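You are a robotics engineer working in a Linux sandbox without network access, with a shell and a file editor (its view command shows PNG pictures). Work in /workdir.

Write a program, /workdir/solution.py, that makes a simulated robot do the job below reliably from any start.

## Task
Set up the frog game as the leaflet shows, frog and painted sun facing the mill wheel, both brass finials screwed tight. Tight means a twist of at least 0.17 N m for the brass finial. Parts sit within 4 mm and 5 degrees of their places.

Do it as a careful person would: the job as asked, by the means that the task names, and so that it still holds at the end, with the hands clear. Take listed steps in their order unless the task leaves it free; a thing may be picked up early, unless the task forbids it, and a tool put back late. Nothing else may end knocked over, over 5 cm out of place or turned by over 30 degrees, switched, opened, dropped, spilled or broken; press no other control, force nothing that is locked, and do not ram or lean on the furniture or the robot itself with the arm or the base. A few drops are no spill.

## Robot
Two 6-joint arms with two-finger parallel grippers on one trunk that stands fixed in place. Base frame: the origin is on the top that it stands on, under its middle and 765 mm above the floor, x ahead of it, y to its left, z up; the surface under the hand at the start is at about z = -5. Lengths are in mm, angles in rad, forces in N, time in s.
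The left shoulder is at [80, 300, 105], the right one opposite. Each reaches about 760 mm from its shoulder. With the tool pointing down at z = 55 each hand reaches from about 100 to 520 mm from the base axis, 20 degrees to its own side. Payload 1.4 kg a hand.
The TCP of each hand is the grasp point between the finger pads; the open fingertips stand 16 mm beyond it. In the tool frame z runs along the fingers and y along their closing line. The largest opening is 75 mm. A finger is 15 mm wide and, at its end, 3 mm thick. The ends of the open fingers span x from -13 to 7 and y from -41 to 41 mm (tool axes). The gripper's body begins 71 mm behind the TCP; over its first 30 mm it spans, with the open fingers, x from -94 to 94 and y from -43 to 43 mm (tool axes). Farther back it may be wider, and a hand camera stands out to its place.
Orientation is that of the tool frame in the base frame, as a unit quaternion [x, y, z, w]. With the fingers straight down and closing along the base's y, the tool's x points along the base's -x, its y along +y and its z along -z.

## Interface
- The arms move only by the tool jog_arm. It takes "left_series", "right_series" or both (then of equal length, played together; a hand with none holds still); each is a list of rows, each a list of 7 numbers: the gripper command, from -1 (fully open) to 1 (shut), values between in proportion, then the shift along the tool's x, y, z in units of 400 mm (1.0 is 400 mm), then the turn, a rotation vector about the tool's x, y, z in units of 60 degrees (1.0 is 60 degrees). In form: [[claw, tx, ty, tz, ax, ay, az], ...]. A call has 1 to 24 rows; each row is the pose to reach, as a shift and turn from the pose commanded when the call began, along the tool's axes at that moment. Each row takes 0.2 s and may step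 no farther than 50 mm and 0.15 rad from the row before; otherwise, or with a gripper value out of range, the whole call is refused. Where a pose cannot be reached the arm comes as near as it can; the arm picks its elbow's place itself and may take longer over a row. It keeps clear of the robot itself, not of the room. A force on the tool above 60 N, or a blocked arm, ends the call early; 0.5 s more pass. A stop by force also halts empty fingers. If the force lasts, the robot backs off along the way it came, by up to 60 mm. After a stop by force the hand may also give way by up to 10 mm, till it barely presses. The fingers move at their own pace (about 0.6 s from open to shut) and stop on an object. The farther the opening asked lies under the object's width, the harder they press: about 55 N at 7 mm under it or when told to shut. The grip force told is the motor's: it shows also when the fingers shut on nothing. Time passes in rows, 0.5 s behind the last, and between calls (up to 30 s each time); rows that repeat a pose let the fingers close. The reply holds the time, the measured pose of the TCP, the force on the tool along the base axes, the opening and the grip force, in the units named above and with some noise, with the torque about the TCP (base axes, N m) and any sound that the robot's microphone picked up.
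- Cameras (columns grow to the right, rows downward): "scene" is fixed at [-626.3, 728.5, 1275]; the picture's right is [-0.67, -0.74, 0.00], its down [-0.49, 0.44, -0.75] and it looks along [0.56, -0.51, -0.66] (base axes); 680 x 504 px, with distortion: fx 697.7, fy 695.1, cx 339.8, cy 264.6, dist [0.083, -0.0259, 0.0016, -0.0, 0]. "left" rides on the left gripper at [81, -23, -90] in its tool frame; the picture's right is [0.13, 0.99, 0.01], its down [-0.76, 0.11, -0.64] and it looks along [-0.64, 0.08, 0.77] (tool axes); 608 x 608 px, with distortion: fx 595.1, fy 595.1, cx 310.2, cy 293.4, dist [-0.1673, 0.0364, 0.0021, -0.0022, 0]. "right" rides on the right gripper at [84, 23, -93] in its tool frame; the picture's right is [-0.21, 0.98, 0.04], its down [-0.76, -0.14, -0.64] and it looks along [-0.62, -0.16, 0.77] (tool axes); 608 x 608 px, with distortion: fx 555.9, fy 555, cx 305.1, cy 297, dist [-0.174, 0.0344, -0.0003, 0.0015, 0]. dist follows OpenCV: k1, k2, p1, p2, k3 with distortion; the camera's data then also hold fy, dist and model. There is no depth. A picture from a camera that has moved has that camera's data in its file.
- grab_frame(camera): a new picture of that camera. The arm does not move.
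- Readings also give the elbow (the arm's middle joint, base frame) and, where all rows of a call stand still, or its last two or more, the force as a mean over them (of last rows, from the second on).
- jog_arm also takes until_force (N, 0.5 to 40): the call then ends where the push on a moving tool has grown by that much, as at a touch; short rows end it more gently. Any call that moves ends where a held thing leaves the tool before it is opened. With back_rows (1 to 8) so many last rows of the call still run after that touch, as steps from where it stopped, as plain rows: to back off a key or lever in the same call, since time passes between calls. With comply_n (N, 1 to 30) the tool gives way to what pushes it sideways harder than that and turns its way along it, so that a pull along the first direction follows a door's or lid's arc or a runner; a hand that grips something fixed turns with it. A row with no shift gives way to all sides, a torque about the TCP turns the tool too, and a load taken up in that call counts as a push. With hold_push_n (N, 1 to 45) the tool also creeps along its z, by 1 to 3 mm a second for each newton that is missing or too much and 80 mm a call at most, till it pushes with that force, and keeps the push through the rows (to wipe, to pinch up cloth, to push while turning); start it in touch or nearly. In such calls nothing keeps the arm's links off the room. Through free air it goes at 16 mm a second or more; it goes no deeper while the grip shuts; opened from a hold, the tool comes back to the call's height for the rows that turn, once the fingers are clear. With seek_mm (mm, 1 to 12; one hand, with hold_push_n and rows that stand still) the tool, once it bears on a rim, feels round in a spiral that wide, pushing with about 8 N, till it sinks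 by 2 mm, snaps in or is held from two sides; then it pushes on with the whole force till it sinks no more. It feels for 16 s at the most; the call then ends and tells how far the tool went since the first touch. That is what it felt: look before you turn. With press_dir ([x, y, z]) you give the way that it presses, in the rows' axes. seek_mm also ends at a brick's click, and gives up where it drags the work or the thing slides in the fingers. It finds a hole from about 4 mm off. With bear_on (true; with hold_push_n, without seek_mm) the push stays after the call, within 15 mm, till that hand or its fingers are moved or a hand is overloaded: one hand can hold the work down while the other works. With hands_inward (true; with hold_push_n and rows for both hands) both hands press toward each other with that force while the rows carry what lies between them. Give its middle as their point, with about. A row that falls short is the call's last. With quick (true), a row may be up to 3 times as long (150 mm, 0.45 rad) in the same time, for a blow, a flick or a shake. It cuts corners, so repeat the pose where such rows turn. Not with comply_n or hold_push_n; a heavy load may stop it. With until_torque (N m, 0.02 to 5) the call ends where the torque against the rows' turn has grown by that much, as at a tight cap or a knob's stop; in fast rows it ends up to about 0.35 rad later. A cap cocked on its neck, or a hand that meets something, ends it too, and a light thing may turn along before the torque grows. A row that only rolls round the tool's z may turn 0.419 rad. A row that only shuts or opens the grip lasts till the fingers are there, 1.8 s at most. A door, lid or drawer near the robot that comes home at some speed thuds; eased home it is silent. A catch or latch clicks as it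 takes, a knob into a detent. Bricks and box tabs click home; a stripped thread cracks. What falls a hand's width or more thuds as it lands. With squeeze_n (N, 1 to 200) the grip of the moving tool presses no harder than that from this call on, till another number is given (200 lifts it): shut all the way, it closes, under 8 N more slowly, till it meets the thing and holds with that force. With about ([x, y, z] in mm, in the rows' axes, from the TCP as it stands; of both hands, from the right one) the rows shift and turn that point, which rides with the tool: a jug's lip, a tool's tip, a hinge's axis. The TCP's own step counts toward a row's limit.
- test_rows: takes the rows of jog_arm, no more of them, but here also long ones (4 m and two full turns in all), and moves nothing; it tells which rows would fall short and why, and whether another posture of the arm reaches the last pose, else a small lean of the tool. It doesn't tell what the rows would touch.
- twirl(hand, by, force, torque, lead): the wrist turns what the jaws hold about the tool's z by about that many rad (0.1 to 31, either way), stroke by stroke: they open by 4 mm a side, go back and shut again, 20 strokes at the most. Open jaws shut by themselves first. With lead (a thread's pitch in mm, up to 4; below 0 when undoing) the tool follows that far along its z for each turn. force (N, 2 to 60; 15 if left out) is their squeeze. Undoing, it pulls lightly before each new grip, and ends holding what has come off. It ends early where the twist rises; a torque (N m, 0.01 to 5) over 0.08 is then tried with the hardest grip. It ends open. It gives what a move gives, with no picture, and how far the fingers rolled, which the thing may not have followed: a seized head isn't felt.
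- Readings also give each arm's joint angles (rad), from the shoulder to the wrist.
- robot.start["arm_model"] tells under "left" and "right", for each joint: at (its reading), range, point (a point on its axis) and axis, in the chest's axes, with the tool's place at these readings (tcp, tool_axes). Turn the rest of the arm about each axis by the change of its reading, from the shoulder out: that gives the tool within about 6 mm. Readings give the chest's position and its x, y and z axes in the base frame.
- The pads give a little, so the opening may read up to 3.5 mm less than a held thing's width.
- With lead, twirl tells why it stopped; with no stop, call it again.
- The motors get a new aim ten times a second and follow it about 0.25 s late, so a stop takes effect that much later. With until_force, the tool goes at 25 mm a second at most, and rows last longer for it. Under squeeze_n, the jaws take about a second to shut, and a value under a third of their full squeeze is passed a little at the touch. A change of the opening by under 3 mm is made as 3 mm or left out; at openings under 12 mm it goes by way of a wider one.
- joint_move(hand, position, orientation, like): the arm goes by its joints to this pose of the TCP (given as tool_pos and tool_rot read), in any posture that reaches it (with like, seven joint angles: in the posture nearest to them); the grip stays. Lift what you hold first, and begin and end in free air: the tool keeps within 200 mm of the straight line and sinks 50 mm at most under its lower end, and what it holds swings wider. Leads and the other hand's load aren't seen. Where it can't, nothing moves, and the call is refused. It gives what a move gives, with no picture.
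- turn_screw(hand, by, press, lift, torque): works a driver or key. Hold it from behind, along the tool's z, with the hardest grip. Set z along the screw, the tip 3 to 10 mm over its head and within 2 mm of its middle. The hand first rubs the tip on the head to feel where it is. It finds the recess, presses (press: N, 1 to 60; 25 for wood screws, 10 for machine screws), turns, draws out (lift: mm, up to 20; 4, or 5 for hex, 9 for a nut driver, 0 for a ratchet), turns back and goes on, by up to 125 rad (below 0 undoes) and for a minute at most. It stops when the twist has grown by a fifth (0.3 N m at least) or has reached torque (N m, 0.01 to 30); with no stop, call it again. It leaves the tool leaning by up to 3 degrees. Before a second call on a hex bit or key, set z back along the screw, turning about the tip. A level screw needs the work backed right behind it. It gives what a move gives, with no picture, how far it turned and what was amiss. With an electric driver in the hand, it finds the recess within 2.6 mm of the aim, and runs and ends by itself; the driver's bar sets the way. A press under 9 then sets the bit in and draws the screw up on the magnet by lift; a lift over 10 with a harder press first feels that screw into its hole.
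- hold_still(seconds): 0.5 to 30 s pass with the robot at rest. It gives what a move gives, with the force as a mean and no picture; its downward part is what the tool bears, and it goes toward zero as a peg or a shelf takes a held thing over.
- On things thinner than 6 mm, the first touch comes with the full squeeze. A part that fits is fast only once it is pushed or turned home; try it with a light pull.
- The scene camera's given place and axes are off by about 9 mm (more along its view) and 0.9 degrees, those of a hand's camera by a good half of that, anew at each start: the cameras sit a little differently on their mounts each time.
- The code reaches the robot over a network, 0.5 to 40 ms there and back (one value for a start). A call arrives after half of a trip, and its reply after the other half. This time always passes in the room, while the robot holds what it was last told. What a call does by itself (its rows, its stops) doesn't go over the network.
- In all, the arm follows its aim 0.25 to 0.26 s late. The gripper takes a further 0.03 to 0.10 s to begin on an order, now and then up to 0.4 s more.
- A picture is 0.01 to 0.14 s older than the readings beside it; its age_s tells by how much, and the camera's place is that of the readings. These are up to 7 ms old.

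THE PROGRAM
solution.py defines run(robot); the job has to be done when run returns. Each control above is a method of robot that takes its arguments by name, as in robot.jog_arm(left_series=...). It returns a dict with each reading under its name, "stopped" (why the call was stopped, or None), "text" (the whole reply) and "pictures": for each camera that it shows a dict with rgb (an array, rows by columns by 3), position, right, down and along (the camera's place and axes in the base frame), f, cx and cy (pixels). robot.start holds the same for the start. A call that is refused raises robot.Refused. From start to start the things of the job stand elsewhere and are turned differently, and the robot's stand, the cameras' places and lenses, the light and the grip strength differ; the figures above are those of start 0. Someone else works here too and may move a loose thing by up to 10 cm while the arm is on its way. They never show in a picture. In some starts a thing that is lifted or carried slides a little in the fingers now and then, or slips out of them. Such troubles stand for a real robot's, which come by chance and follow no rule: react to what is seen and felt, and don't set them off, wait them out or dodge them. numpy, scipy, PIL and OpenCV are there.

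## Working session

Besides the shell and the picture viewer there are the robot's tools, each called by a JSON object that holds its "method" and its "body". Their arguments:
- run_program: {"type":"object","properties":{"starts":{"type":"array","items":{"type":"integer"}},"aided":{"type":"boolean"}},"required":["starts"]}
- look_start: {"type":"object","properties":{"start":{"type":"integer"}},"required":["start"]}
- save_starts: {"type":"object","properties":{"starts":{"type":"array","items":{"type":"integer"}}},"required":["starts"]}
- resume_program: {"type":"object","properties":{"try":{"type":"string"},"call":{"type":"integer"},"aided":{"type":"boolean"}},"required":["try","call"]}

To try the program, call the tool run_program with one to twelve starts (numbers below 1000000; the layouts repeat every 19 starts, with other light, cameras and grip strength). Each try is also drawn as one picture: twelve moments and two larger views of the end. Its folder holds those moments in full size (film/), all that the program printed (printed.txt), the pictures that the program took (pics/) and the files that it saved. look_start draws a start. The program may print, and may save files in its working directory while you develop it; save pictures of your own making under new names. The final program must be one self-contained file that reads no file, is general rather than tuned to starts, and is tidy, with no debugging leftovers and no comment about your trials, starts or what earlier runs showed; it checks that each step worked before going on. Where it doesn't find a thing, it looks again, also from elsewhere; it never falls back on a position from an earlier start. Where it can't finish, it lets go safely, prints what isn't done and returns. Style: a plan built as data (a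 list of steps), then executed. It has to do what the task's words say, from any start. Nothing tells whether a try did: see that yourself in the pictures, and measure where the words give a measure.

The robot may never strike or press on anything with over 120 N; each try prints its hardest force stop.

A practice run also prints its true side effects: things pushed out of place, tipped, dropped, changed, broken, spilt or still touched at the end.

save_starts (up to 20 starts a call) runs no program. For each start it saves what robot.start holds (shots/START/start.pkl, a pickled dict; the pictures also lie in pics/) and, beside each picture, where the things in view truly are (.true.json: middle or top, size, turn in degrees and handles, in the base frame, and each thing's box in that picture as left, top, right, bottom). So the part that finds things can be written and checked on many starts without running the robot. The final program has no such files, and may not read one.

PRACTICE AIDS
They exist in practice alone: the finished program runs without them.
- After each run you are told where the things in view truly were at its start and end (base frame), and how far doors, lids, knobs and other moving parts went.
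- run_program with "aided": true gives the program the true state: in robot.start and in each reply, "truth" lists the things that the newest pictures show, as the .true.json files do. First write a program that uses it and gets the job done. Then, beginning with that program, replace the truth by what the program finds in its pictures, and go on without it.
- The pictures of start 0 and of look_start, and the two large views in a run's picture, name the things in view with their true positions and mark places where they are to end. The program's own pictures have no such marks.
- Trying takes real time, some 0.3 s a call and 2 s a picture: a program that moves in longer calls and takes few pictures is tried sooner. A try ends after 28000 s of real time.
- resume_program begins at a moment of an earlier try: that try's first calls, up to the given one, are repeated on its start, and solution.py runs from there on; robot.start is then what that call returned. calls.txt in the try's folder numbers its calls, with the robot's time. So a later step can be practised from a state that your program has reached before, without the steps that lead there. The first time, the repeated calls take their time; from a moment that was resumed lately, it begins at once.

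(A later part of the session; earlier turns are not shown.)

```bash
cd /workdir && cat src/b_solid.py src/c_parts.py
```

```text
# ---------------------------------------------------------------- shapes

def block(x, y, z):
    return np.array(list(itertools.product(x, y, z)), float)


def tiers(*levels):
    """Oblongs (half length, half width, height) around the z axis."""
    return np.vstack([block((-a, a), (-b, b), (z,)) for a, b, z in levels])


def lathe(*levels, sides=24):
    """Circles (radius, height) around the z axis."""
    a = np.arange(sides) * 2 * np.pi / sides
    return np.vstack([np.c_[r * np.cos(a), r * np.sin(a), np.full(sides, z)] for r, z in levels])


def egg(centre, radii, pitch=0.0):
    ball = lathe(*[(np.sin(a), np.cos(a)) for a in (np.arange(7) + 0.5) * np.pi / 7], sides=14) * 1.015
    return apply(shift(centre) @ turn(Y, pitch), ball * radii)


def slab(outline, low, high):
    """An outline in x and z, drawn out along y."""
    return np.array([(x, y, z) for x, z in outline for y in (low, high)], float)


def mirrored(piece, axis):
    return [piece, piece * (1 - 2 * axis)]


class Solid:
    """A union of convex pieces, each given by its corners, with points along its edges."""

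    def __init__(self, pieces, step=2.0):
        self.pieces = pieces
        self.corners = np.vstack(pieces)
        planes, edges, first = [], [], 0
        for piece in pieces:
            hull = ConvexHull(piece)
            planes.append(np.unique(hull.equations.round(4) + 0.0, axis=0))
            for i, k in itertools.product(range(len(hull.simplices)), range(3)):
                j = hull.neighbors[i, k]
                if j > i and hull.equations[i, :3] @ hull.equations[j, :3] < 0.9999:
                    a, b = first + np.delete(hull.simplices[i], k)
                    length = np.linalg.norm(self.corners[a] - self.corners[b])
                    count = int(length / step + 0.5) or 1
                    edges += [(a, b, (n + 0.5) / count, length / count, *hull.equations[i, :3], *hull.equations[j, :3])
                              for n in range(count)]
            first += len(piece)
        self.planes = np.vstack(planes).astype(np.float32)
        self.starts = np.cumsum([0] + [len(p) for p in planes[:-1]])
        edges = np.array(edges)
        a, b = self.corners[edges[:, 0].astype(int)], self.corners[edges[:, 1].astype(int)]
        points, one, two = a + edges[:, 2:3] * (b - a), edges[:, 4:7], edges[:, 7:10]
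        bare = np.all([self.distance(points + 0.1 * unit(way)) > 0.01
                       for way in (one + two, one - 0.4 * two, two - 0.4 * one)], 0)
        self.points, self.along, self.length = points[bare], unit(b - a)[bare], edges[bare, 3]
        self.one, self.two = one[bare], two[bare]
        self.sharp = (self.one * self.two).sum(1) < 0.75
        self.edges = edges[bare]
        self.middle = (self.corners.min(0) + self.corners.max(0)) / 2
        self.radius = np.linalg.norm(self.corners - self.middle, axis=1).max()

    def distance(self, points):
        """No more than the distance of points from the surface; below 0 inside."""
        height = points.astype(np.float32) @ self.planes[:, :3].T + self.planes[:, 3]
        return np.maximum.reduceat(height, self.starts, -1).min(-1)

    def hides(self, points, eye, margin=-0.15):
        """Whether the solid, grown by `margin`, lies between points and an eye."""
        way = unit(eye - points)
        ahead = ((self.middle - points) * way).sum(1).clip(0)
        near = np.linalg.norm(points + ahead[:, None] * way - self.middle, axis=1) < self.radius + 2 * abs(margin)
        hidden = np.zeros(len(points), bool)
        if near.any():
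            height = points[near].astype(np.float32) @ self.planes[:, :3].T + self.planes[:, 3] - np.float32(margin)
            slope = way[near].astype(np.float32) @ self.planes[:, :3].T
            cut = -height / np.where(np.abs(slope) < 1e-6, 1e-6, slope)
            entry = np.maximum.reduceat(np.where(slope < -1e-6, cut, 0), self.starts, 1)
            leave = np.minimum.reduceat(np.where(slope < -1e-6, np.inf, cut), self.starts, 1)
            within = entry < np.linalg.norm(eye - points[near], axis=1)[:, None]
            hidden[near] = ((leave > np.maximum(entry, 0)) & within).any(1)
        return hidden

    def outline(self, eye):
        """The edge points that show from an eye, and which of them lie on a rim."""
        way = eye - self.points
        one, two = (way * self.one).sum(1) > 0, (way * self.two).sum(1) > 0
        shown = np.flatnonzero((one != two) | (one & self.sharp))
        shown = shown[~self.hides(self.points[shown], eye)]
        return shown, (one != two)[shown]

    @functools.cache
    def sketch(self, side):
        """A fixed number of edge points, spread evenly over the outline that shows from one side."""
        side = unit(np.array(side))
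        shown, rim = self.outline(self.middle + (250 + 3 * self.radius) * side)
        total = np.cumsum(self.length[shown] * np.linalg.norm(np.cross(self.along[shown], side), axis=1) * (0.5 + rim))
        return shown[np.searchsorted(total, (np.arange(48) + 0.5) / 48 * total[-1])]


def edge_profiles(view, uv, normal, offsets):
    """How sharply the colour changes across edge points, at offsets along their normals."""
    line = uv[:, None] + np.r_[offsets[0] - 0.7, offsets, offsets[-1] + 0.7][None, :, None] * normal[:, None]
    aside = 1.5 * normal[:, None, ::-1] * [1, -1]
    colour = sum(sample(view.tones, line + k * aside) for k in (-1, 0, 1)) / 3
    return np.linalg.norm(colour[:, 2:] - colour[:, :-2], axis=2) / 1.4


def shown_edges(view, solid, pose, screens):
    """The solid's edge points that a view shows past the (solid, pose, margin) in `screens`."""
    eye = view.pose[:3, 3]
    index, rim = solid.outline(apply(inv(pose), eye))
    seen = inv(view.pose) @ pose
    local = apply(seen, solid.points[index])
    keep = view.inside(view.pixels(local), 6) & (local[:, 2] > 20)
    for other, placed, margin in screens:
        back = inv(placed)
        keep[keep] = ~other.hides(apply(back @ pose, solid.points[index[keep]]), apply(back, eye), margin)
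    index, rim, local = index[keep], rim[keep], local[keep]
    along = solid.along[index] @ seen[:3, :3].T
    uv, normal = pixel_normals(view, local, along, (solid.one + solid.two)[index] @ seen[:3, :3].T)
    weight = solid.length[index] * np.linalg.norm(np.cross(along, unit(local)), axis=1) * np.where(rim, 1.0, 0.5)
    return index, uv, normal, weight


@dataclass
class Fit:
    pose: np.ndarray
    score: float
    shown: float
    info: np.ndarray = None
    slips: np.ndarray = None

    @property
    def weight(self):
        """The score, marked down where little of the outline showed."""
        return self.score * self.shown / (self.shown + 40)


def fit_solid(views, solid, pose, doubt, screens=(), reaches=(8, 5, 3, 2, 2), wobble=0.6, start=None):
    """Refines a pose on the edges in several views.

    `doubt` is a 6 x 6 matrix whose columns are the twists by which `pose` may be off, and
    each view may be off sideways by `wobble` mm.  The score is the share of the outline
    that the pictures bear out; `shown` is the outline's length in all views.
    """
    count = len(views)
    free, slips = np.zeros(6), np.zeros((count, 2))
    if start is not None:
        step = inv(pose) @ start
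        free = np.linalg.lstsq(doubt, np.r_[step[:3, 3], rotvec(step)], rcond=1e-6)[0]
    scales = [wobble * v.focal[0] / np.linalg.norm(v.pose[:3, 3] - pose[:3, 3]) for v in views]
    for reach in reaches:
        placed, rows = pose @ twist(doubt @ free), []
        offsets = np.arange(-np.ceil(reach / 0.7) - 1, np.ceil(reach / 0.7) + 1.1) * 0.7
        for k, view in enumerate(views):
            index, uv, normal, weight = shown_edges(view, solid, placed, [*screens, *view.screens])
            if len(index) < 4:
                continue
            strength = edge_profiles(view, uv + scales[k] * slips[k], normal, offsets)
            found, height, _ = peak(strength, offsets, np.exp(-0.9 * (offsets / reach) ** 2) / np.sqrt(strength + 0.02))
            seen = inv(view.pose) @ placed
            grad = pose_jacobian(view, apply(seen, solid.points[index]), normal)[:, :3] @ seen[:3, :3]
            jac = np.zeros((len(index), 6 + 2 * count))
            jac[:, :6] = np.c_[grad, np.cross(solid.points[index], grad)] @ doubt
            jac[:, 6 + 2 * k:8 + 2 * k] = scales[k] * normal
            rows.append((jac, found, weight, np.clip((height - view.grain) / (2 * view.grain), 0, 1)))
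        if not rows:
            return Fit(placed, 0.0, 0.0, np.eye(6), slips)
        jac, found, weight, trust = (np.concatenate(r) for r in zip(*rows))
        now, step = np.r_[free, slips.ravel()], np.zeros(6 + 2 * count)
        for _ in range(4):
            pull = weight * trust / (1 + (3 * (jac @ step - found) / reach) ** 2) / reach
            info = (jac.T * pull) @ jac + np.eye(len(now))
            step = np.linalg.solve(info, (jac.T * pull) @ found - now)
        free, slips = free + step[:6], slips + step[6:].reshape(-1, 2)
    agree = trust * np.exp(-0.5 * ((jac @ step - found) / 0.9) ** 2)
    return Fit(pose @ twist(doubt @ free), (weight * agree).sum() / weight.sum(), weight.sum(), info[:6, :6],
               slips * np.array(scales)[:, None])


def sweep(view, maps, scale, solid, poses, shifts):
    """How much a view speaks for each of several poses of a solid, each shifted in several ways."""
    seen = inv(view.pose) @ poses
    sides = np.rint(8 * unit(inv(seen)[:, :3, 3] - solid.middle)).astype(int)
    index = np.array([solid.sketch(tuple(side)) for side in sides.tolist()])
    turned = np.swapaxes(seen[:, :3, :3], 1, 2)
    local = solid.points[index] @ turned + seen[:, None, :3, 3]
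    middle = local.mean((0, 1))
    moves = view.pixels(middle + shifts @ view.pose[:3, :3]) - view.pixels(middle)
    return match(maps, view.pixels(local) / scale, np.cross(local, solid.along[index] @ turned), moves / scale)


def find_solid(views, solid, poses, span, doubt, screens=(), wobble=0.15):
    """Like fit_solid, for a solid that may lie as far as `span` mm off any of several poses, along each axis."""
    poses, scale = np.reshape(poses, (-1, 4, 4)), int(span / 4) + 1
    shifts = block(*[np.linspace(-span, span, 2 * min(int(2 * span), 8) + 1)] * 3)
    total = -0.02 * (shifts ** 2).sum(1) / span ** 2 + np.zeros((len(poses), 1))
    for view in views:
        total += sweep(view, view.edge_maps(scale, view.open_map()), scale, solid, poses, shifts)
    starts = [shift(shifts[total[k].argmax()]) @ poses[k] for k in np.argsort(-total.max(1))[:4]]
    reaches = (4 * scale, 3 * scale, 3, 2, 2)
    return max((fit_solid(views, solid, start, doubt, screens, reaches, wobble) for start in starts), key=lambda f: f.weight)


# ---------------------------------------------------------------- the gripper

OPEN_WIDTH = 75.0
PAD = 8.0
FINGER = np.array([(14.5, 4, -5, 0, 2.1), (2, 6.6, -15.8, 0, 5), (-13, 6.3, -29.7, 0.8, 7.8),
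                   (-71, 7, -82, 4.2, 32)])


@functools.lru_cache(None)
def gripper_solid(width):
    levels = [block((front, rear), (width / 2 + inner, width / 2 + outer), (z,))
              for z, front, rear, inner, outer in FINGER]
    fingers = [piece for pair in zip(levels, levels[1:]) for piece in mirrored(np.vstack(pair), Y)]
    return Solid(fingers + [block((-94, 7), (-68, 68), (-100, -68))], 4)


def gripper_balls(width):
    """Balls (x, y, z, radius) that fill the gripper."""
    balls = []
    for z in (14, 9, 4, -2, -10, -20, -32, -46, -62):
        front, rear, inner, outer = (np.interp(-z, -FINGER[:, 0], FINGER[:, k]) for k in range(1, 5))
        r = max((outer - inner) / 2, 1.5)
        for x in np.linspace(front - r, rear + r, int((front - rear) / max(2.4 * r, 6)) + 1):
            balls += [(x, side * (width / 2 + inner + r), z, r) for side in (-1, 1)]
    balls += [(x, y, -86, 18) for x in (-76, -44, -11) for y in (-50, -17, 17, 50)]
    return np.array(balls + [(-44, 0, z, 33) for z in (-115, -145, -170)])


# ---------------------------------------------------------------- the parts

def pinches(points, axis, width, ahead, tilts, cost=0.0):
    """Grips (tool pose, width, cost) that close along `axis` with the pads at the points.

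    The tool points along `ahead`, tilted about the axis.
    """
    grips = []
    for point, tilt, side in itertools.product(points, tilts, (-1, 1)):
        z = apply(turn(axis, tilt * DEG), ahead)
        rot = np.c_[np.cross(side * axis, z), side * axis, z]
        grips.append((frame(rot, point - PAD * z), width, cost + abs(tilt) / 90))
    return grips


def turns(axis, count):
    return [turn(axis, 2 * np.pi * k / count) for k in range(count)]


class Kind:
    """A kind of part, in a frame in which it stands upright on its seat at z = 0.

    `groups` are lists of convex pieces, and each group gets one box for keeping clear of it.
    `twins` are the turns that leave it alike, `downs` the ways in which it may lie,
    and `depth` is how far it goes into its seat.
    """

    def __init__(self, name, groups, grips=(), twins=(np.eye(4),), downs=(-Z,), depth=0.0, step=2.0):
        self.name, self.twins, self.depth = name, twins, depth
        self.solid = Solid([piece for group in groups for piece in group], step)
        self.bounds = np.array([(np.vstack(g).min(0), np.vstack(g).max(0)) for g in groups])
        hull = ConvexHull(self.solid.corners)
        self.rests = []
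        for down in downs:
            *normal, offset = hull.equations[(hull.equations[:, :3] @ down).argmax()]
            level = frame(Rotation.align_vectors([-Z], [normal])[0].as_matrix())
            self.rests.append(shift(*-apply(level, self.solid.middle)[:2], -offset) @ level)
        grips = [g for g in grips if self.admits(g[0], g[1] + 6)]
        self.grips, self.widths, self.costs = (np.array([g[k] for g in grips]) for k in range(3))
        spots = self.solid.points[np.unique((self.solid.points // (3 * step)), axis=0, return_index=True)[1]]
        self.balls = np.c_[spots, np.zeros(len(spots))]

    def admits(self, tool, width):
        balls = gripper_balls(width)
        return all((self.solid.distance(apply(tool, balls[:, :3] - back * Z)) > balls[:, 3] - 0.5).all()
                   for back in (0, 8, 18, 30))


def frog_kind():
    body = [egg((3, 0, 19), (24.5, 16.8, 15), 0.45), *mirrored(egg((11, 16.5, 13), (14, 6.5, 7.5)), Y)]
    head = [egg((-16, 0, 39), (17, 17.5, 8), 0.5), egg((-17, 0, 25), (16.5, 16.2, 4.5)),
            *mirrored(egg((-10, 9, 46), (4.5,) * 3), Y)]
    tilts = range(-60, 61, 10)
    grips = (pinches([(x, 0, z) for x in (-4, 2) for z in (7, 10)], Y, 44, -Z, tilts)
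             + pinches([(0, 0, z) for z in (7, 10)], X, 54, -Z, tilts, 0.6))
    return Kind("frog", [[tiers((27.3, 22.3, 0), (27.3, 22.3, 8.5))], body, head,
                         [tiers((11.7, 7.7, 0), (11.7, 7.7, -12), (10.2, 6.2, -14))]], grips,
                downs=[-Z, *mirrored(unit(0.7 * X - Z), X), *mirrored(unit(0.8 * Y - Z), Y),
                       *mirrored(unit(Y + 0.2 * Z), Y), unit(X + 0.5 * Z), -X], depth=14)


def fork_kind():
    prong = slab([(2.7, 23), (8, 23), (8, 36), (4.9, 36), (2.7, 31.7)], -5.8, 5.8)
    points, tilts = [(0, 0, z) for z in (14, 20)], range(-70, 71, 10)
    return Kind("fork", [[tiers((8, 5.8, 0), (8, 5.8, 23)), *mirrored(prong, X)],
                         [tiers((4.8, 3.8, 0), (4.8, 3.8, -12), (3.8, 2.8, -14))]],
                pinches(points, Y, 12, -Z, tilts) + pinches(points, X, 16, -Z, tilts),
                turns(Z, 2), [-Z, unit(X - 0.05 * Z), unit(Y - 0.05 * Z)], 14, 1.5)


def wheel_kind():
    discs = [apply(turn(X, np.pi / 2), d) for d in mirrored(lathe((16, 16), (16, 18)), Z)]
    axle = apply(turn(X, np.pi / 2), lathe((1.9, -35), (1.9, 35), sides=8))
    grips = (pinches([(0, 0, -4)], X, 31, -Z, range(-40, 41, 10))
             + pinches([(0, 0, 12)], Y, 36, -Z, [0], 1.0))
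    grips = [(spin @ tool, width, cost) for spin in turns(Y, 18) for tool, width, cost in grips]
    return Kind("wheel", [discs + [apply(turn(X, np.pi / 2), lathe((14.5, -16), (14.5, 16)))], [axle]], grips,
                turns(Y, 18), depth=13)


def bridge_kind():
    ring = [[(r * np.cos(a), 8 + r * np.sin(a)) for r in (20.2, 29)] for a in np.linspace(0, np.pi, 13)]
    arch = [slab(a + b, -7.9, 7.9) for a, b in zip(ring, ring[1:])]
    legs = mirrored(block((20.2, 29), (-7.9, 7.9), (0, 8)), X)
    pins = mirrored(lathe((2.9, 0), (2.9, -9.7), (1.7, -12), sides=10) + 24 * X, X)
    tilts = range(-90, 91, 10)
    grips = (pinches([(0, 0, 31)], Y, 16, -Z, range(-60, 61, 10))
             + pinches([(0, y, z) for y in (-2, 0, 2) for z in (7, 10)], X, 58, -Z, tilts, 0.2))
    for a in np.array([15, 50, 90, 130, 165]) * DEG:
        out = np.array([np.cos(a), 0, np.sin(a)])
        for side in (-1, 1):
            grips += pinches([8 * Z + 24.5 * out], out, 9, side * Y, range(-30, 31, 15), 0.8)
    return Kind("bridge", [arch[:3] + legs[:1], arch[3:9], arch[9:] + legs[1:], pins[:1], pins[1:]], grips,
                turns(Z, 2), [Y, -Z], 12)


POST_HEIGHT, STUD = 100.0, 9.0


def post_kind():
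    pillar = np.vstack([block((3.3, 13), (3.3, 13), (0, POST_HEIGHT - 4)), block((4.8, 11.7), (4.8, 11.7), (POST_HEIGHT,))])
    body = [tiers((7.1, 7.1, 0), (7.1, 7.1, POST_HEIGHT)), *[apply(t, pillar) for t in turns(Z, 4)]]
    grips = [(t @ tool, width, cost) for t in turns(Z, 2)[:1] + turns(Z, 4)[1:2]
             for tool, width, cost in pinches([(0, 0, z) for z in (72, 84)], Y, 26, -Z, range(-70, 71, 10))]
    return Kind("post", [body, [lathe((2.8, POST_HEIGHT), (2.8, POST_HEIGHT + STUD), sides=10)],
                         [tiers((7.7, 7.7, 0), (7.7, 7.7, -25), (6, 6, -28))]], grips, turns(Z, 4), [-Z, Y], 28, 4)


def panel_kind():
    a = np.linspace(0, np.pi, 17)
    arch = slab(np.c_[90 * np.cos(a), 95 + 30 * np.sin(a)], -3, 3)
    points = [(x, 0, 95 + 30 * np.sqrt(1 - (x / 90) ** 2) - 14) for x in (-70, -50, -25, 0, 25, 50, 70)]
    return Kind("panel", [[block((-117.3, 117.3), (-3, 3), (0, 95))], [arch]],
                [g for p in points for g in pinches([p], Y, 6, -Z, range(-60, 61, 10), abs(p[0]) / 60)],
                depth=POST_HEIGHT, step=6)


def fence_kind():
    outline = [(-29.6, 0), (132.3, 0), (132.3, 95), (105.3, 95), (-29.6, 39.5)]
    points = [(x, 0, 39.5 + 0.411 * (x + 29.6) - 15) for x in (35, 50, 65, 80, 95)]
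    return Kind("fence", [[slab(outline, -3, 3)], [tiers((15.3, 3, 0), (15.3, 3, -9.5), (13.8, 1.8, -12))]],
                [g for p in points for g in pinches([p], Y, 6, -Z, range(-70, 71, 10), abs(p[0] - 62) / 60)],
                depth=POST_HEIGHT, step=5)


def finial_kind():
    knob = lathe((12.4, 14), (12.4, 26.5), (10.8, 29.2), (6.2, 31.2), (0.5, 32))
    grips = [(t @ tool, width, cost) for t in turns(Z, 36)[:18]
             for tool, width, cost in pinches([(0, 0, 19)], Y, 25, -Z, range(-60, 61, 10))]
    return Kind("finial", [[lathe((15, 0), (15, 3)), lathe((7.5, 3), (7.5, 14), sides=16), knob]], grips,
                turns(Z, 36), [-Z, unit(X + 0.1 * Z)], STUD)


def board_kind(name, holders):
    """A board with holders (x, y, half length, half width, height) on it."""
    return Kind(name, [[block((-165, 165), (-125, 125), (-8, 0))]]
                + [[block((x - a, x + a), (y - b, y + b), (0, h))] for x, y, a, b, h in holders], step=4)


def leaflet_kind():
    kind = Kind("leaflet", [[block((0, 3), (-210, 210), (0, 300))]], step=12)
    kind.rests = [shift(-73, 0, 1) @ turn(Y, 29 * DEG)]
    return kind


KINDS = {kind.name: kind for kind in (
    frog_kind(), fork_kind(), wheel_kind(), bridge_kind(), post_kind(), panel_kind(), fence_kind(), finial_kind(),
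    Kind("cabinet", [[tiers((*CABINET_HALF, -CABINET_HEIGHT), (*CABINET_HALF, 0))]], step=10), leaflet_kind(),
    board_kind("board", [(-100, 60, 26, 22, 15.5), (-110, -60, 11, 32, 13.5), (-40, -60, 11, 32, 13.5),
                         (10, 90, 12, 12, 15.5), (10, 30, 12, 12, 15.5), (50, -33, 12, 4, 24.5), (50, -87, 12, 4, 24.5)]),
    board_kind("rack", [(-70, -90, 18, 18, 30), (70, -90, 18, 18, 30)]))}
```

```bash
cd /workdir && cat src/d_arm.py src/e_room.py
```

```text
# ---------------------------------------------------------------- the arms

UPPER_ARM, FOREARM, WRIST_LINK = 264.06, np.array([-60.0, 0, 245.0]), 74.0
TCP_FROM_WRIST = np.array([44.0, 0, 166.25])
LINK_MASSES = (1.4, 1.0, 0.45, 1.1)
FRICTION_LAG = np.array([0.11, 0.17, 0.14, 0.10, 0.15, 0.19]) * DEG
STIFFNESS = np.array([80, 80, 80, 10, 10, 10.0])
WIGGLE = np.outer([1, -0.85, 0.7, -0.6, 0.5, -0.4, 0.3, -0.2, 0.1, 0], [0.45, 0.5, -0.5, -0.5, 0.5, 0.5]) * DEG


class Arm:
    """One arm: its kinematics, the errors of its readings, and its moves.

    Joints are counted alike for both arms: yaw, shoulder, elbow, wrist pitch, wrist yaw, roll.
    `motors` are joint angles as read; `joints` are the true ones.
    """

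    def __init__(self, robot, name):
        self.robot, self.name = robot, name
        start, used = robot.start, [0, 1, 3, 4, 5, 6]
        model = start["arm_model"][name]
        self.side = 1 if name == "left" else -1
        self.signs = np.array([-self.side, 1, 1, 1, -self.side, -self.side])
        self.zero = np.array([0, 0, 0, 0, np.pi / 2, 0])
        self.range = np.sort((np.array(model["range"])[used] - self.zero[:, None]) * self.signs[:, None])
        self.base = self.told_base = np.array([*model["point"][0][:2], start["chest position"][2]])
        self.offset, self.sag, self.backlash = np.zeros(6), np.zeros(6), np.zeros(6)
        self.lash, self.droop = np.zeros(6), np.zeros(6)
        self.motors = None
        self.claw = -1.0
        self.load = None
        self.note(start)
        self.commanded = self.read
        self.told_mount = inv(self.read) @ View(start["pictures"][name]).told
        self.mount = self.told_mount

    def links(self, joints):
        """Poses of the shoulder, elbow, wrist pitch joint, wrist and tool."""
        q = np.asarray(joints, float)
        shoulder = shift(self.base) @ spins(2, q[..., 0]) @ shift(20, 0, 0) @ spins(1, q[..., 1])
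        elbow = shoulder @ shift(0, 0, UPPER_ARM) @ spins(1, q[..., 2])
        pitch = elbow @ shift(FOREARM) @ spins(1, q[..., 3])
        wrist = pitch @ shift(0, 0, WRIST_LINK) @ spins(0, q[..., 4])
        return shoulder, elbow, pitch, wrist, wrist @ spins(2, q[..., 5]) @ shift(TCP_FROM_WRIST)

    def forward(self, joints):
        return self.links(joints)[-1]

    def solve(self, poses):
        """Joints for tool poses, and how far (rad) they stay within the limits; below 0 is out of reach."""
        poses = np.asarray(poses)
        wrist = poses[..., :3, 3] - poses[..., :3, :3] @ TCP_FROM_WRIST - self.base
        yaw = np.arctan2(wrist[..., 1], wrist[..., 0])
        rot = spins(2, -yaw) @ poses
        pitch = np.arctan2(rot[..., 0, 2], rot[..., 2, 2]) % (2 * np.pi)
        out = np.hypot(wrist[..., 0], wrist[..., 1]) - 20 - WRIST_LINK * np.sin(pitch)
        up = wrist[..., 2] - WRIST_LINK * np.cos(pitch)
        fore = np.linalg.norm(FOREARM)
        cos = (out ** 2 + up ** 2 - UPPER_ARM ** 2 - fore ** 2) / (2 * UPPER_ARM * fore)
        bend = np.arccos(np.clip(cos, -1, 1))
        shoulder = np.arctan2(out, up) - np.arctan2(fore * np.sin(bend), UPPER_ARM + fore * np.cos(bend))
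        elbow = bend + np.arctan2(-FOREARM[0], FOREARM[2])
        joints = np.stack([yaw, shoulder, elbow, pitch - shoulder - elbow, -np.arcsin(np.clip(rot[..., 1, 2], -1, 1)),
                           np.arctan2(rot[..., 1, 0], rot[..., 1, 1])], -1)
        motors = joints - self.offset
        room = np.minimum(motors - self.range[:, 0], self.range[:, 1] - motors).min(-1)
        return joints, np.minimum(room, np.where(cos < 1, bend - 0.2, 0.8 - cos))

    def motors_at(self, reading):
        return self.solve(shift(self.base - self.told_base) @ reading)[0]

    def reading_at(self, motors):
        return shift(self.told_base - self.base) @ self.forward(motors)

    def loads(self, joints):
        """The torque that gravity puts on each joint, in N m."""
        shoulder, elbow, pitch, wrist, tool = self.links(joints)
        p = [f[..., :3, 3] for f in (shoulder, elbow, pitch, wrist, tool)]
        middles = [(p[0] + p[1]) / 2, (p[1] + p[2]) / 2, 0.3 * p[2] + 0.7 * p[3], 0.8 * p[3] + 0.2 * p[4]]
        axes = [shoulder[..., :3, 1]] * 3 + [wrist[..., :3, 0], tool[..., :3, 2]]
        torques = [np.zeros(p[0].shape[:-1])]
        for axis, k in zip(axes, (0, 1, 2, 3, 3)):
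            lever = sum(m * (c - p[k]) for m, c in zip(LINK_MASSES[k:], middles[k:]))
            torques.append((np.cross(lever, -9.81e-3 * Z) * axis).sum(-1))
        return np.stack(torques, -1)

    def true_joints(self, motors, lash):
        return motors + self.offset + self.sag * self.loads(motors) - self.backlash * lash

    def motor_joints(self, joints, lash):
        return joints - self.offset - self.sag * self.loads(joints - self.offset) + self.backlash * lash

    @property
    def joints(self):
        return self.true_joints(self.motors, self.lash)

    @property
    def tool(self):
        return self.forward(self.joints)

    def note(self, reply):
        """Takes in the readings of a reply."""
        self.read = frame(Rotation.from_quat(reply[self.name + "_tool_rot"]).as_matrix(),
                          reply[self.name + "_tool_pos"])
        self.width = reply[self.name + "_width"]
        self.force = np.array(reply[self.name + "_wrist_force"])
        self.torque = np.array(reply[self.name + "_ft_torque"])
        self.moved_to(self.motors_at(self.read))

    def moved_to(self, motors):
        if self.motors is not None:
            self.lash = np.clip(self.lash + (motors - self.motors) / (0.12 * DEG), -1, 1)
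        self.motors = motors

    def picture(self):
        view = View(self.robot.grab_frame(camera=self.name)["pictures"][self.name], self)
        self.moved_to(self.motors_at(view.told @ inv(self.told_mount)))
        view.joints, view.lash, view.width = self.motors, self.lash, self.width
        view.pose = self.tool @ self.mount
        view.screens = [(gripper_solid(round(self.width)), self.tool, 1.0)]
        return view

    def send(self, poses, **options):
        """Sends commanded poses as rows.  Gives the reply of the last call."""
        while True:
            rows, origin = [], inv(self.commanded)
            for pose in poses[:20]:
                step = origin @ pose
                if rows and np.linalg.norm(rotvec(step)) > 2.4:
                    break
                rows.append([float(v) for v in (self.claw, *step[:3, 3] / 400, *rotvec(step) / (60 * DEG))])
            reply = self.robot.jog_arm(**{self.name + "_series": rows}, **options)
            self.note(reply)
            self.text = reply["text"]
            self.cut_short = bool(reply["stopped"]) or "out of reach" in reply["text"]
            self.commanded = self.read if self.cut_short else poses[len(rows) - 1]
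            poses = poses[len(rows):]
            if self.cut_short or not poses:
                return reply

    def follow(self, path, pace=40.0, **options):
        """Moves through true joint angles, at most `pace` mm a row."""
        path = np.vstack([self.joints, path])
        dense = np.vstack([np.linspace(a, b, int(np.abs(b - a).max() / (pace / 4000)) + 2)[1:]
                           for a, b in zip(path, path[1:])])
        way = np.clip((dense - np.vstack([np.tile(path[0], (4, 1)), dense])[:len(dense)]) / (0.1 * DEG), -1, 1)
        motors = np.clip(self.motor_joints(dense, way) + FRICTION_LAG * way + self.droop,
                         self.range[:, 0] + 0.004, self.range[:, 1] - 0.004)
        aims, poses, last = self.reading_at(motors), [], self.commanded
        for aim, following in zip(aims, [*aims[1:], None]):
            if following is not None:
                far, angle = gap(last, following)
                if far < pace and angle < pace / 300:
                    continue
            far, angle = gap(last, aim)
            count = int(max(far / 48, angle / 0.145)) + 1
            poses += [between(last, aim, (i + 1) / count) for i in range(count)]
            last = aim
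        return self.send(poses, **options)

    def straight(self, goal, start=None):
        """Joints along a straight line of the tool, and the least room to the limits on it."""
        start = self.tool if start is None else start
        far, angle = gap(start, goal)
        count = int(max(far / 6, angle / 0.04)) + 1
        joints, room = self.solve([between(start, goal, (i + 1) / count) for i in range(count)])
        return joints, room.min()

    def shake(self, goal, size=1.0, push=None):
        """Goes to a pose close by with a fading wiggle, which works the joints through their friction."""
        motors = self.motor_joints(self.solve(goal)[0], 0) + self.droop + (0 if push is None else self.yielding(*push))
        motors = np.clip(motors + size * WIGGLE, self.range[:, 0] + 0.004, self.range[:, 1] - 0.004)
        return self.send(list(self.reading_at(motors)))

    def trim(self, goal, point, gains):
        """Shifts later commands by shares of what a point on the tool misses at `goal`.  Gives the miss."""
        miss, askew = apply(goal, point) - apply(self.tool, point), rotvec(goal @ inv(self.tool))
        askew *= max(0, 1 - 0.3 * DEG / (np.linalg.norm(askew) + 1e-9)) * gains[0]
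        better = shift(miss * gains) @ about(apply(goal, point), turn(askew)) @ goal
        self.droop = np.clip(self.droop + self.solve(better)[0] - self.solve(goal)[0], -0.1, 0.1)
        return miss

    def settle(self, goal, point=(0, 0, 0), within=0.5, tries=4):
        """Brings a point on the tool to rest where `goal` puts it."""
        for _ in range(tries):
            self.shake(goal)
            miss = self.trim(goal, point, np.full(3, 0.7))
            trace('   settle', miss, rotvec(goal @ inv(self.tool)) / DEG, self.lash[0])
            if np.linalg.norm(miss * [1, 1, 0.4]) < within:
                break

    def jacobian(self, point):
        """How a point of the tool, given in the base frame, shifts and turns with each joint."""
        shoulder, elbow, pitch, wrist, _ = self.links(self.joints)
        axes = np.array([Z, *[shoulder[:3, 1]] * 3, wrist[:3, 0], wrist[:3, 2]])
        pivots = np.array([self.base, *[f[:3, 3] for f in (shoulder, elbow, pitch, wrist, wrist)]])
        return np.c_[np.cross(axes, point - pivots), axes]

    def yielding(self, point, force, torque=(0, 0, 0)):
        """How far the joints' commands must lead for the tool to put a force and a torque on a point."""
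        return self.jacobian(point) @ np.r_[np.asarray(force) / 1000, torque] / STIFFNESS

    @property
    def strain(self):
        """How far the joints are held back from their command, beyond what friction accounts for."""
        return self.motors_at(self.commanded) - self.motors - FRICTION_LAG * self.lash

    def relax(self):
        """Takes the command back to where the tool is, so that it pushes on nothing."""
        self.droop = np.zeros(6)
        self.send([self.read])

    def set_width(self, width):
        self.claw = float(np.clip(1 - 2 * width / OPEN_WIDTH, -1, 1))

    def grip(self, width, **options):
        self.set_width(width)
        return self.send([self.commanded], **options)


def sight_fingers(arm, views):
    """Finds where the camera sits against the fingers, which stay sharp in a mean of pictures."""
    mean = copy.copy(views[0])
    mean.rgb, mean.cache, mean.screens = np.mean([v.rgb for v in views], 0), {}, []
    mean.pose = mount = arm.told_mount
    rot, spread = mount[:3, :3], np.diag([5, 5, 5, 0.4 * DEG, 0.4 * DEG, 0.4 * DEG])
    doubt = np.block([[rot, np.cross(mount[:3, 3], rot.T).T], [np.zeros((3, 3)), rot]]) @ spread
    fit = max((fit_solid([mean], gripper_solid(round(mean.width)), np.eye(4), doubt, (), (30, 20, 12, 8, 5, 3, 2, 2),
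                         0.01, twist(doubt @ [x, y, 0, 0, 0, 0])) for x in (-1, 0, 1) for y in (-1, 0, 1)),
              key=lambda f: f.score)
    trace('fingers', arm.name, fit.score, fit.pose[:3, 3], rotvec(fit.pose) / DEG)
    arm.finger_mount, arm.mount_doubt = mount, spread
    if fit.score > 0.35:
        arm.finger_mount = inv(fit.pose) @ mount
        arm.mount_doubt = spread @ np.linalg.cholesky(4 * np.linalg.inv(fit.info) + np.diag([0.003] * 3 + [0.1] * 3))
    arm.mount = arm.finger_mount


def calibrate(arms, views, cabinet):
    """Fits the arms' errors to views of the cabinet.  Gives its pose, and how far each view misses it."""
    doubt = np.r_[np.r_[[0.7, 0.5, 0.5, 4, 4, 4], [1e-3, 0.04, 0.1, 0.3, 0.6, 1.0], [0.04] + [0.025] * 5] * DEG,
                  12, 12, 3]
    usual = np.r_[np.r_[np.zeros(6), [0, 0.01, 0.0, 0.1, 0.6, 1.2], [0.12, 0.02, 0.01, 0.01, 0.03, 0.05]] * DEG,
                  0, 0, 0]
    groups = []
    for arm in arms:
        own = [v for v in views if v.arm is arm]
        motors = np.array([v.joints for v in own]).reshape(-1, 6)
        groups.append((motors, arm.loads(motors), np.array([v.lash for v in own]).reshape(-1, 6),
                       np.array([inv(v.on_cabinet) for v in own]).reshape(-1, 4, 4)))

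    def unpack(v):
        placed = shift(cabinet[:3, 3] + v[:3]) @ turn(Z, heading(cabinet) + v[3] * DEG)
        return placed, [(usual + doubt * w[:21], arm.finger_mount @ twist(arm.mount_doubt @ w[21:]))
                        for arm, w in zip(arms, v[4:].reshape(len(arms), 27))]

    def misses(v):
        placed, errors = unpack(v)
        out = [v[:4] / 100, v[4:]]
        for arm, (motors, loads, lash, seen), (e, mount) in zip(arms, groups, errors):
            if len(motors):
                tool = arm.forward(motors + e[:6] + e[6:12] * loads - e[12:18] * lash)
                miss = inv(placed) @ shift(arm.told_base + e[18:] - arm.base) @ tool @ mount @ seen
                miss = np.c_[miss[:, :3, 3] / 0.4, rotvec(miss) / (0.1 * DEG)]
                out.append((miss / (1 + (miss ** 2).mean(1, keepdims=True) / 4) ** 0.4).ravel())
        return np.concatenate(out)

    placed, errors = unpack(least_squares(misses, np.zeros(4 + 27 * len(arms)), max_nfev=60).x)
    for arm, (e, mount) in zip(arms, errors):
        arm.offset, arm.sag, arm.backlash = e[:6], e[6:12], e[12:18]
        arm.base, arm.mount = arm.told_base + e[18:], mount
    for view in views:
        view.pose = view.arm.forward(view.arm.true_joints(view.joints, view.lash)) @ view.arm.mount
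    return placed, np.array([gap(view.pose @ inv(view.on_cabinet), placed)[0] for view in views])



# ---------------------------------------------------------------- keeping clear

@dataclass(eq=False)
class Thing:
    kind: Kind
    pose: np.ndarray
    seat: np.ndarray = None

    @property
    def middle(self):
        return apply(self.pose, self.kind.solid.middle)


def box_distance(points, bounds):
    out = np.maximum(bounds[0] - points, points - bounds[1])
    return np.linalg.norm(out.clip(0), axis=-1) + out.max(-1).clip(None, 0)


def arm_balls(arm, joints, width, load=None):
    """Centres and radii of balls that fill the hand with its load, and then the arm's links."""
    shoulder, elbow, pitch, wrist, tool = arm.links(joints)
    camera = arm.mount[:3, 3]
    balls = [gripper_balls(width), [(*camera, 21)], [(*(u * camera + (1 - u) * np.array([-10, 0, -110])), 16)
                                                   for u in (0.3, 0.65)]]
    if load is not None:
        balls.append(np.c_[apply(load[1], load[0].kind.balls[:, :3]), load[0].kind.balls[:, 3]])
    chain = [(tool, np.vstack(balls)), (pitch, [(0, 0, 0, 42), (0, 0, 40, 40)]),
             (elbow, [(-60, 0, z, 40) for z in range(0, 241, 48)]),
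             (shoulder, [(0, 0, z, 48) for z in range(104, 265, 53)])]
    centres = [np.asarray(b)[:, :3] @ np.swapaxes(f[..., :3, :3], -1, -2) + f[..., None, :3, 3] for f, b in chain]
    return np.concatenate(centres, -2).astype(np.float32), np.concatenate([np.asarray(b)[:, 3] for _, b in chain])


class Room:
    """What is known to stand on the table."""

    FAR = 40.0

    def __init__(self, arms):
        self.arms = arms
        self.things = []
        self.zones = [(np.eye(4), np.array(bounds)) for bounds in OFF_LIMITS]
        self.unseen = []
        self.table = 0.0
        self.random = np.random.default_rng(0)

    def of(self, name):
        return [t for t in self.things if t.kind.name == name]

    def level(self, points):
        """The height of whatever bears a thing that lies at each of the points."""
        points = np.asarray(points)
        height = np.full(points.shape[:-1], self.table)
        for thing in self.things:
            if thing.kind.name in ("cabinet", "board", "rack"):
                over = (np.abs(apply(inv(thing.pose), points)[..., :2]) < thing.kind.bounds[0, 1, :2]).all(-1)
                height = np.where(over, np.maximum(height, thing.pose[2, 3]), height)
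        return height

    def bare(self, eye, points):
        """Whether the points show from an eye past the big things."""
        return ~np.any([t.kind.solid.hides(apply(inv(t.pose), points), apply(inv(t.pose), eye))
                        for t in self.things if t.kind.solid.radius > 80], 0)

    def spots(self, arm, step):
        """A grid of places within the arm's reach where a part could lie."""
        ticks = np.arange(-700, 700, step)
        spots = np.stack(np.meshgrid(ticks, ticks, [0]), -1).reshape(-1, 3)
        far, bearing = np.hypot(*spots.T[:2]), np.arctan2(spots[:, 1], spots[:, 0])
        spots = spots[(far > 130) & (far < 640) & (bearing > -112 * DEG) & (bearing < 75 * DEG)] + arm.base
        return np.c_[spots[:, :2], self.level(spots)]

    def boxes(self, skip=()):
        held = [arm.load[0] for arm in self.arms if arm.load]
        return [(t.pose, b) for t in self.things if t not in skip and t not in held for b in t.kind.bounds]

    def distance(self, points, radii, boxes):
        """How far balls stay from the boxes, up to FAR."""
        flat, reach = points.reshape(-1, 3), np.broadcast_to(radii, points.shape[:-1]).ravel()
        apart = np.full(len(flat), self.FAR, np.float32)
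        low, high = flat.T - (reach + self.FAR), flat.T + (reach + self.FAR)
        least, most = low.min(1), high.max(1)
        for pose, bounds in boxes:
            corners = apply(pose, block(*bounds.T))
            a, b = corners.min(0), corners.max(0)
            if (a < most).all() and (b > least).all():
                near = np.flatnonzero(low[2] < b[2])
                for k in (0, 1):
                    near = near[(low[k, near] < b[k]) & (high[k, near] > a[k])]
                apart[near] = np.minimum(apart[near], box_distance(apply(inv(pose), flat[near]), bounds) - reach[near])
        return apart.reshape(points.shape[:-1])

    def clearance(self, arm, joints, width=None, load=None, skip=(), alone=False):
        """The least distance of the arm from everything else, for each row of joints."""
        joints = np.reshape(joints, (-1, 6))
        if not len(joints):
            return np.zeros(0)
        points, radii = arm_balls(arm, joints, arm.width if width is None else width, load)
        bulk = radii > 15
        spare = np.where(bulk, 4.0, 0.0)
        apart = np.minimum(self.distance(points, radii, self.zones + self.unseen + self.boxes(skip)), points[..., 2] - radii - self.table) - spare
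        hand = slice(0, len(radii) - 12)
        column = np.hypot(*(points[:, hand, :2] - arm.base[:2]).T).T - 62
        apart[:, hand] = np.minimum(apart[:, hand], np.maximum(column, points[:, hand, 2] - 160) - radii[hand])
        least = apart.min(1)
        front = np.flatnonzero(bulk[hand])[-3:]
        own = np.linalg.norm(points[:, front, None] - points[:, None, -8:], axis=-1) - radii[front, None] - radii[-8:]
        least = np.minimum(least, own.min((1, 2)) + 10)
        for other in self.arms:
            if other is not arm and not alone:
                centres, sizes = arm_balls(other, other.joints, other.width, other.load)
                centres, sizes = np.vstack([centres, other.base]), np.r_[sizes, 70]
                near = (np.linalg.norm(centres[:, None] - points[:, 0], axis=-1) < 420).any(0)
                between_arms = cdist(points[near].reshape(-1, 3), centres) - sizes
                least[near] = np.minimum(least[near], (between_arms.min(1).reshape(-1, len(radii)) - radii).min(1) - 45)
        return least

    def route(self, arm, goal, margin=18.0):
        """Joint angles that lead to `goal` with room to spare, or None."""
        start = arm.joints
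        ends = self.clearance(arm, [start, goal], load=arm.load)
        end_points = arm.forward(np.array([start, goal]))[:, :3, 3]

        def free(a, b):
            way = np.linspace(a, b, int(effort(a, b) / 0.035) + 2)
            from_ends = np.linalg.norm(arm.forward(way)[:, None, :3, 3] - end_points, axis=-1)
            needed = np.minimum(margin, (np.minimum(ends, margin) - 1.5 + 0.15 * from_ends).min(1))
            return (self.clearance(arm, way, load=arm.load) >= needed).all()

        def raised(joints):
            lifts = [arm.solve(shift(0, 0, up) @ arm.forward(joints)) for up in (40, 90)]
            return [q for q, room in lifts if room > 0.02] + [
                np.clip(joints + tilt, *(arm.range.T + arm.offset + [[0.03], [-0.03]]))
                for tilt in ([0, -0.15, 0, 0, 0, 0], [0, -0.35, 0, 0, 0, 0], [0, -0.3, -0.2, 0, 0, 0],
                             [0, -0.6, 0, 0, 0, 0], [0, -0.4, 0.3, -0.3, 0, 0])]

        if free(start, goal):
            return [goal]
        around = (start + goal) / 2 + self.random.normal(size=(150, 6)) * [0.4, 0.35, 0.35, 0.4, 0.3, 0.5] - [0, 0.3, 0, 0, 0, 0]
        around = around[arm.solve(arm.forward(around))[1] > 0.05]
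        nodes = np.vstack([raised(start), raised(goal), around])
        nodes = np.vstack([start, nodes[self.clearance(arm, nodes, load=arm.load) > margin][:60], goal])
        lengths, checked = effort(nodes[:, None], nodes) + 0.15, {}
        lengths[0, -1] = np.inf
        for _ in range(250):
            total, before = dijkstra(lengths, indices=0, return_predecessors=True)
            if not np.isfinite(total[-1]):
                break
            path = [len(nodes) - 1]
            while path[0]:
                path.insert(0, before[path[0]])
            for leg in zip(path, path[1:]):
                if leg not in checked:
                    checked[leg] = free(*nodes[list(leg)])
                if not checked[leg]:
                    lengths[leg] = np.inf
                    break
            else:
                return list(nodes[path[1:]])
        return None

    def in_sight(self, arm, eyes, point, skip=()):
        """For each eye, the share of a small ball round `point` that things and the other arm leave in view."""
        spots = point + 8 * np.vstack([np.eye(3), -np.eye(3)[:2]])[:, None]
        lines = spots + np.linspace(0.25, 1, 18)[:, None, None, None] ** 2 * (eyes - spots)
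        apart = self.distance(lines, 0.0, self.boxes(skip))
        for other in self.arms:
            if other is not arm:
                centres, sizes = arm_balls(other, other.joints, other.width)
                apart = np.minimum(apart, (cdist(lines.reshape(-1, 3), centres) - sizes).min(1).reshape(apart.shape))
        return (apart.min(0) > 1).mean(0)

    def vantages(self, arm, point, distance, skip=(), steep=0.5):
        """Joints from which the hand's camera sees `point` just beyond the fingertips, the sides
        from which it then looks, and the share that is hidden."""
        rots = LOOKING.copy()
        sight = arm.mount[:3, 3] + distance * unit(np.array([0, 0, 50]) - arm.mount[:3, 3])
        rots[:, :3, 3] = point - rots[:, :3, :3] @ sight
        joints, room = arm.solve(rots)
        eyes = (rots @ arm.mount)[:, :3, 3]
        good = np.flatnonzero((room > 0.08) & (unit(eyes - point)[:, 2] > steep))
        good = good[::len(good) // 150 + 1]
        good = good[self.clearance(arm, joints[good], load=arm.load) > 22]
        hidden = 1 - self.in_sight(arm, eyes[good], point, skip) if len(good) else np.zeros(0)
        return joints[good], unit(eyes[good] - point), hidden

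    # ------------------------------------------------------------ grips

    def grip_costs(self, arm, thing, poses, rise, wanted=None):
        """The cost of each grip on a thing at each of its poses; infinite where the arm can't do it.

        The hand must be able to come and go along its fingers, and to rise with the thing.
        """
        kind = thing.kind
        tools = np.asarray(poses)[:, None] @ kind.grips
        stages = [tools, tools @ shift(0, 0, -APPROACH / 2), tools @ shift(0, 0, -APPROACH), shift(0, 0, rise) @ tools]
        joints, room = arm.solve(np.array(stages))
        room = room.min(0)
        costs = np.where((room > 0.04) & (True if wanted is None else wanted), 0.06 / room.clip(0.02), np.inf)
        for width in np.unique(kind.widths):
            for stage in joints:
                left = np.isfinite(costs) & (kind.widths == width)
                clear = self.clearance(arm, stage[left], min(width + GRIP_SPARE, OPEN_WIDTH), skip=[thing], alone=True)
                costs[left] += np.where(clear > 0.3, 0.5 / (1 + clear.clip(0)) ** 1.5, np.inf)
        return costs

    def free_spots(self, arm, thing):
        """A few places on the table, in easy reach, where a thing can be set down for a new grip."""
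        ring = [arm.base[:2] + r * np.array([np.cos(a), np.sin(a)])
                for r in (210, 250, 290, 330) for a in np.arange(-95, 50, 9) * DEG]
        spots = np.c_[ring, np.full(len(ring), self.table + 4)]
        clear = self.distance(spots, 45.0, self.zones + self.boxes([thing]))
        chosen = []
        for k in np.argsort(-clear.clip(None, 30) + np.abs(np.linalg.norm(spots - arm.base, axis=1) - 270) / 10):
            if clear[k] > 0 and all(np.linalg.norm(spots[k] - s) > 110 for s in chosen):
                chosen.append(spots[k])
        return [s - 4 * Z for s in chosen[:3]]

    def next_grip(self, arm, thing, goals, rise, shunned=()):
        """The grip to take now, and the pose to bring the thing to: a goal, or a stop on the way."""
        kind = thing.kind
        now = self.grip_costs(arm, thing, [thing.pose], min(kind.depth, 30) + 8)[0] + kind.costs
        now[list(shunned)] += 3
        if not np.isfinite(now).any():
            raise Trouble(f"the {kind.name} can't be gripped where it is")
        direct = now + self.grip_costs(arm, thing, goals, rise, np.isfinite(now))
        if direct.min() < DIRECT_LIMIT:
            goal, grip = np.unravel_index(direct.argmin(), direct.shape)
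            return grip, goals[goal], True
        last = self.grip_costs(arm, thing, goals, rise).min(0) + kind.costs
        rest = kind.rests[0]
        stops = np.array([shift(spot) @ turn(Z, yaw) @ rest @ flip for spot in self.free_spots(arm, thing)
                          for yaw in np.arange(0, 360, 20) * DEG
                          for flip in (kind.twins if kind.name == "bridge" else kind.twins[:1])])
        costs = self.grip_costs(arm, thing, stops, 20) if len(stops) else np.full((1, len(now)), np.inf)
        onward = (costs + last).min(1)
        further = (costs + onward[:, None]).min(0) + kind.costs + STOP_COST
        total = now + costs + STOP_COST + np.minimum(onward, (costs + further).min(1))[:, None]
        if np.isfinite(direct.min()) and direct.min() <= total.min():
            goal, grip = np.unravel_index(direct.argmin(), direct.shape)
            return grip, goals[goal], True
        if not np.isfinite(total.min()):
            raise Trouble(f"no grip brings the {kind.name} to its place")
        stop, grip = np.unravel_index(total.argmin(), total.shape)
        return grip, stops[stop], False


OFF_LIMITS = [[(-60, -55, -20), (55, 55, 900)], [(475, 175, -20), (900, 900, 230)], [(560, 90, -20), (900, 900, 230)],
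              [(300, 345, -20), (900, 900, 600)], [(370, 290, -20), (900, 900, 600)]]
APPROACH, GRIP_SPARE = 36.0, 12.0
DIRECT_LIMIT, STOP_COST = 3.0, 1.5
LOOKING = np.array([tool_rot(*angles) for angles in itertools.product(
    np.arange(-180, 180, 15) * DEG, np.arange(0, 71, 14) * DEG, np.arange(-110, 111, 22) * DEG)])


def effort(a, b):
    return np.linalg.norm((a - b) * [1, 1, 0.8, 0.6, 0.5, 0.4], axis=-1)
```

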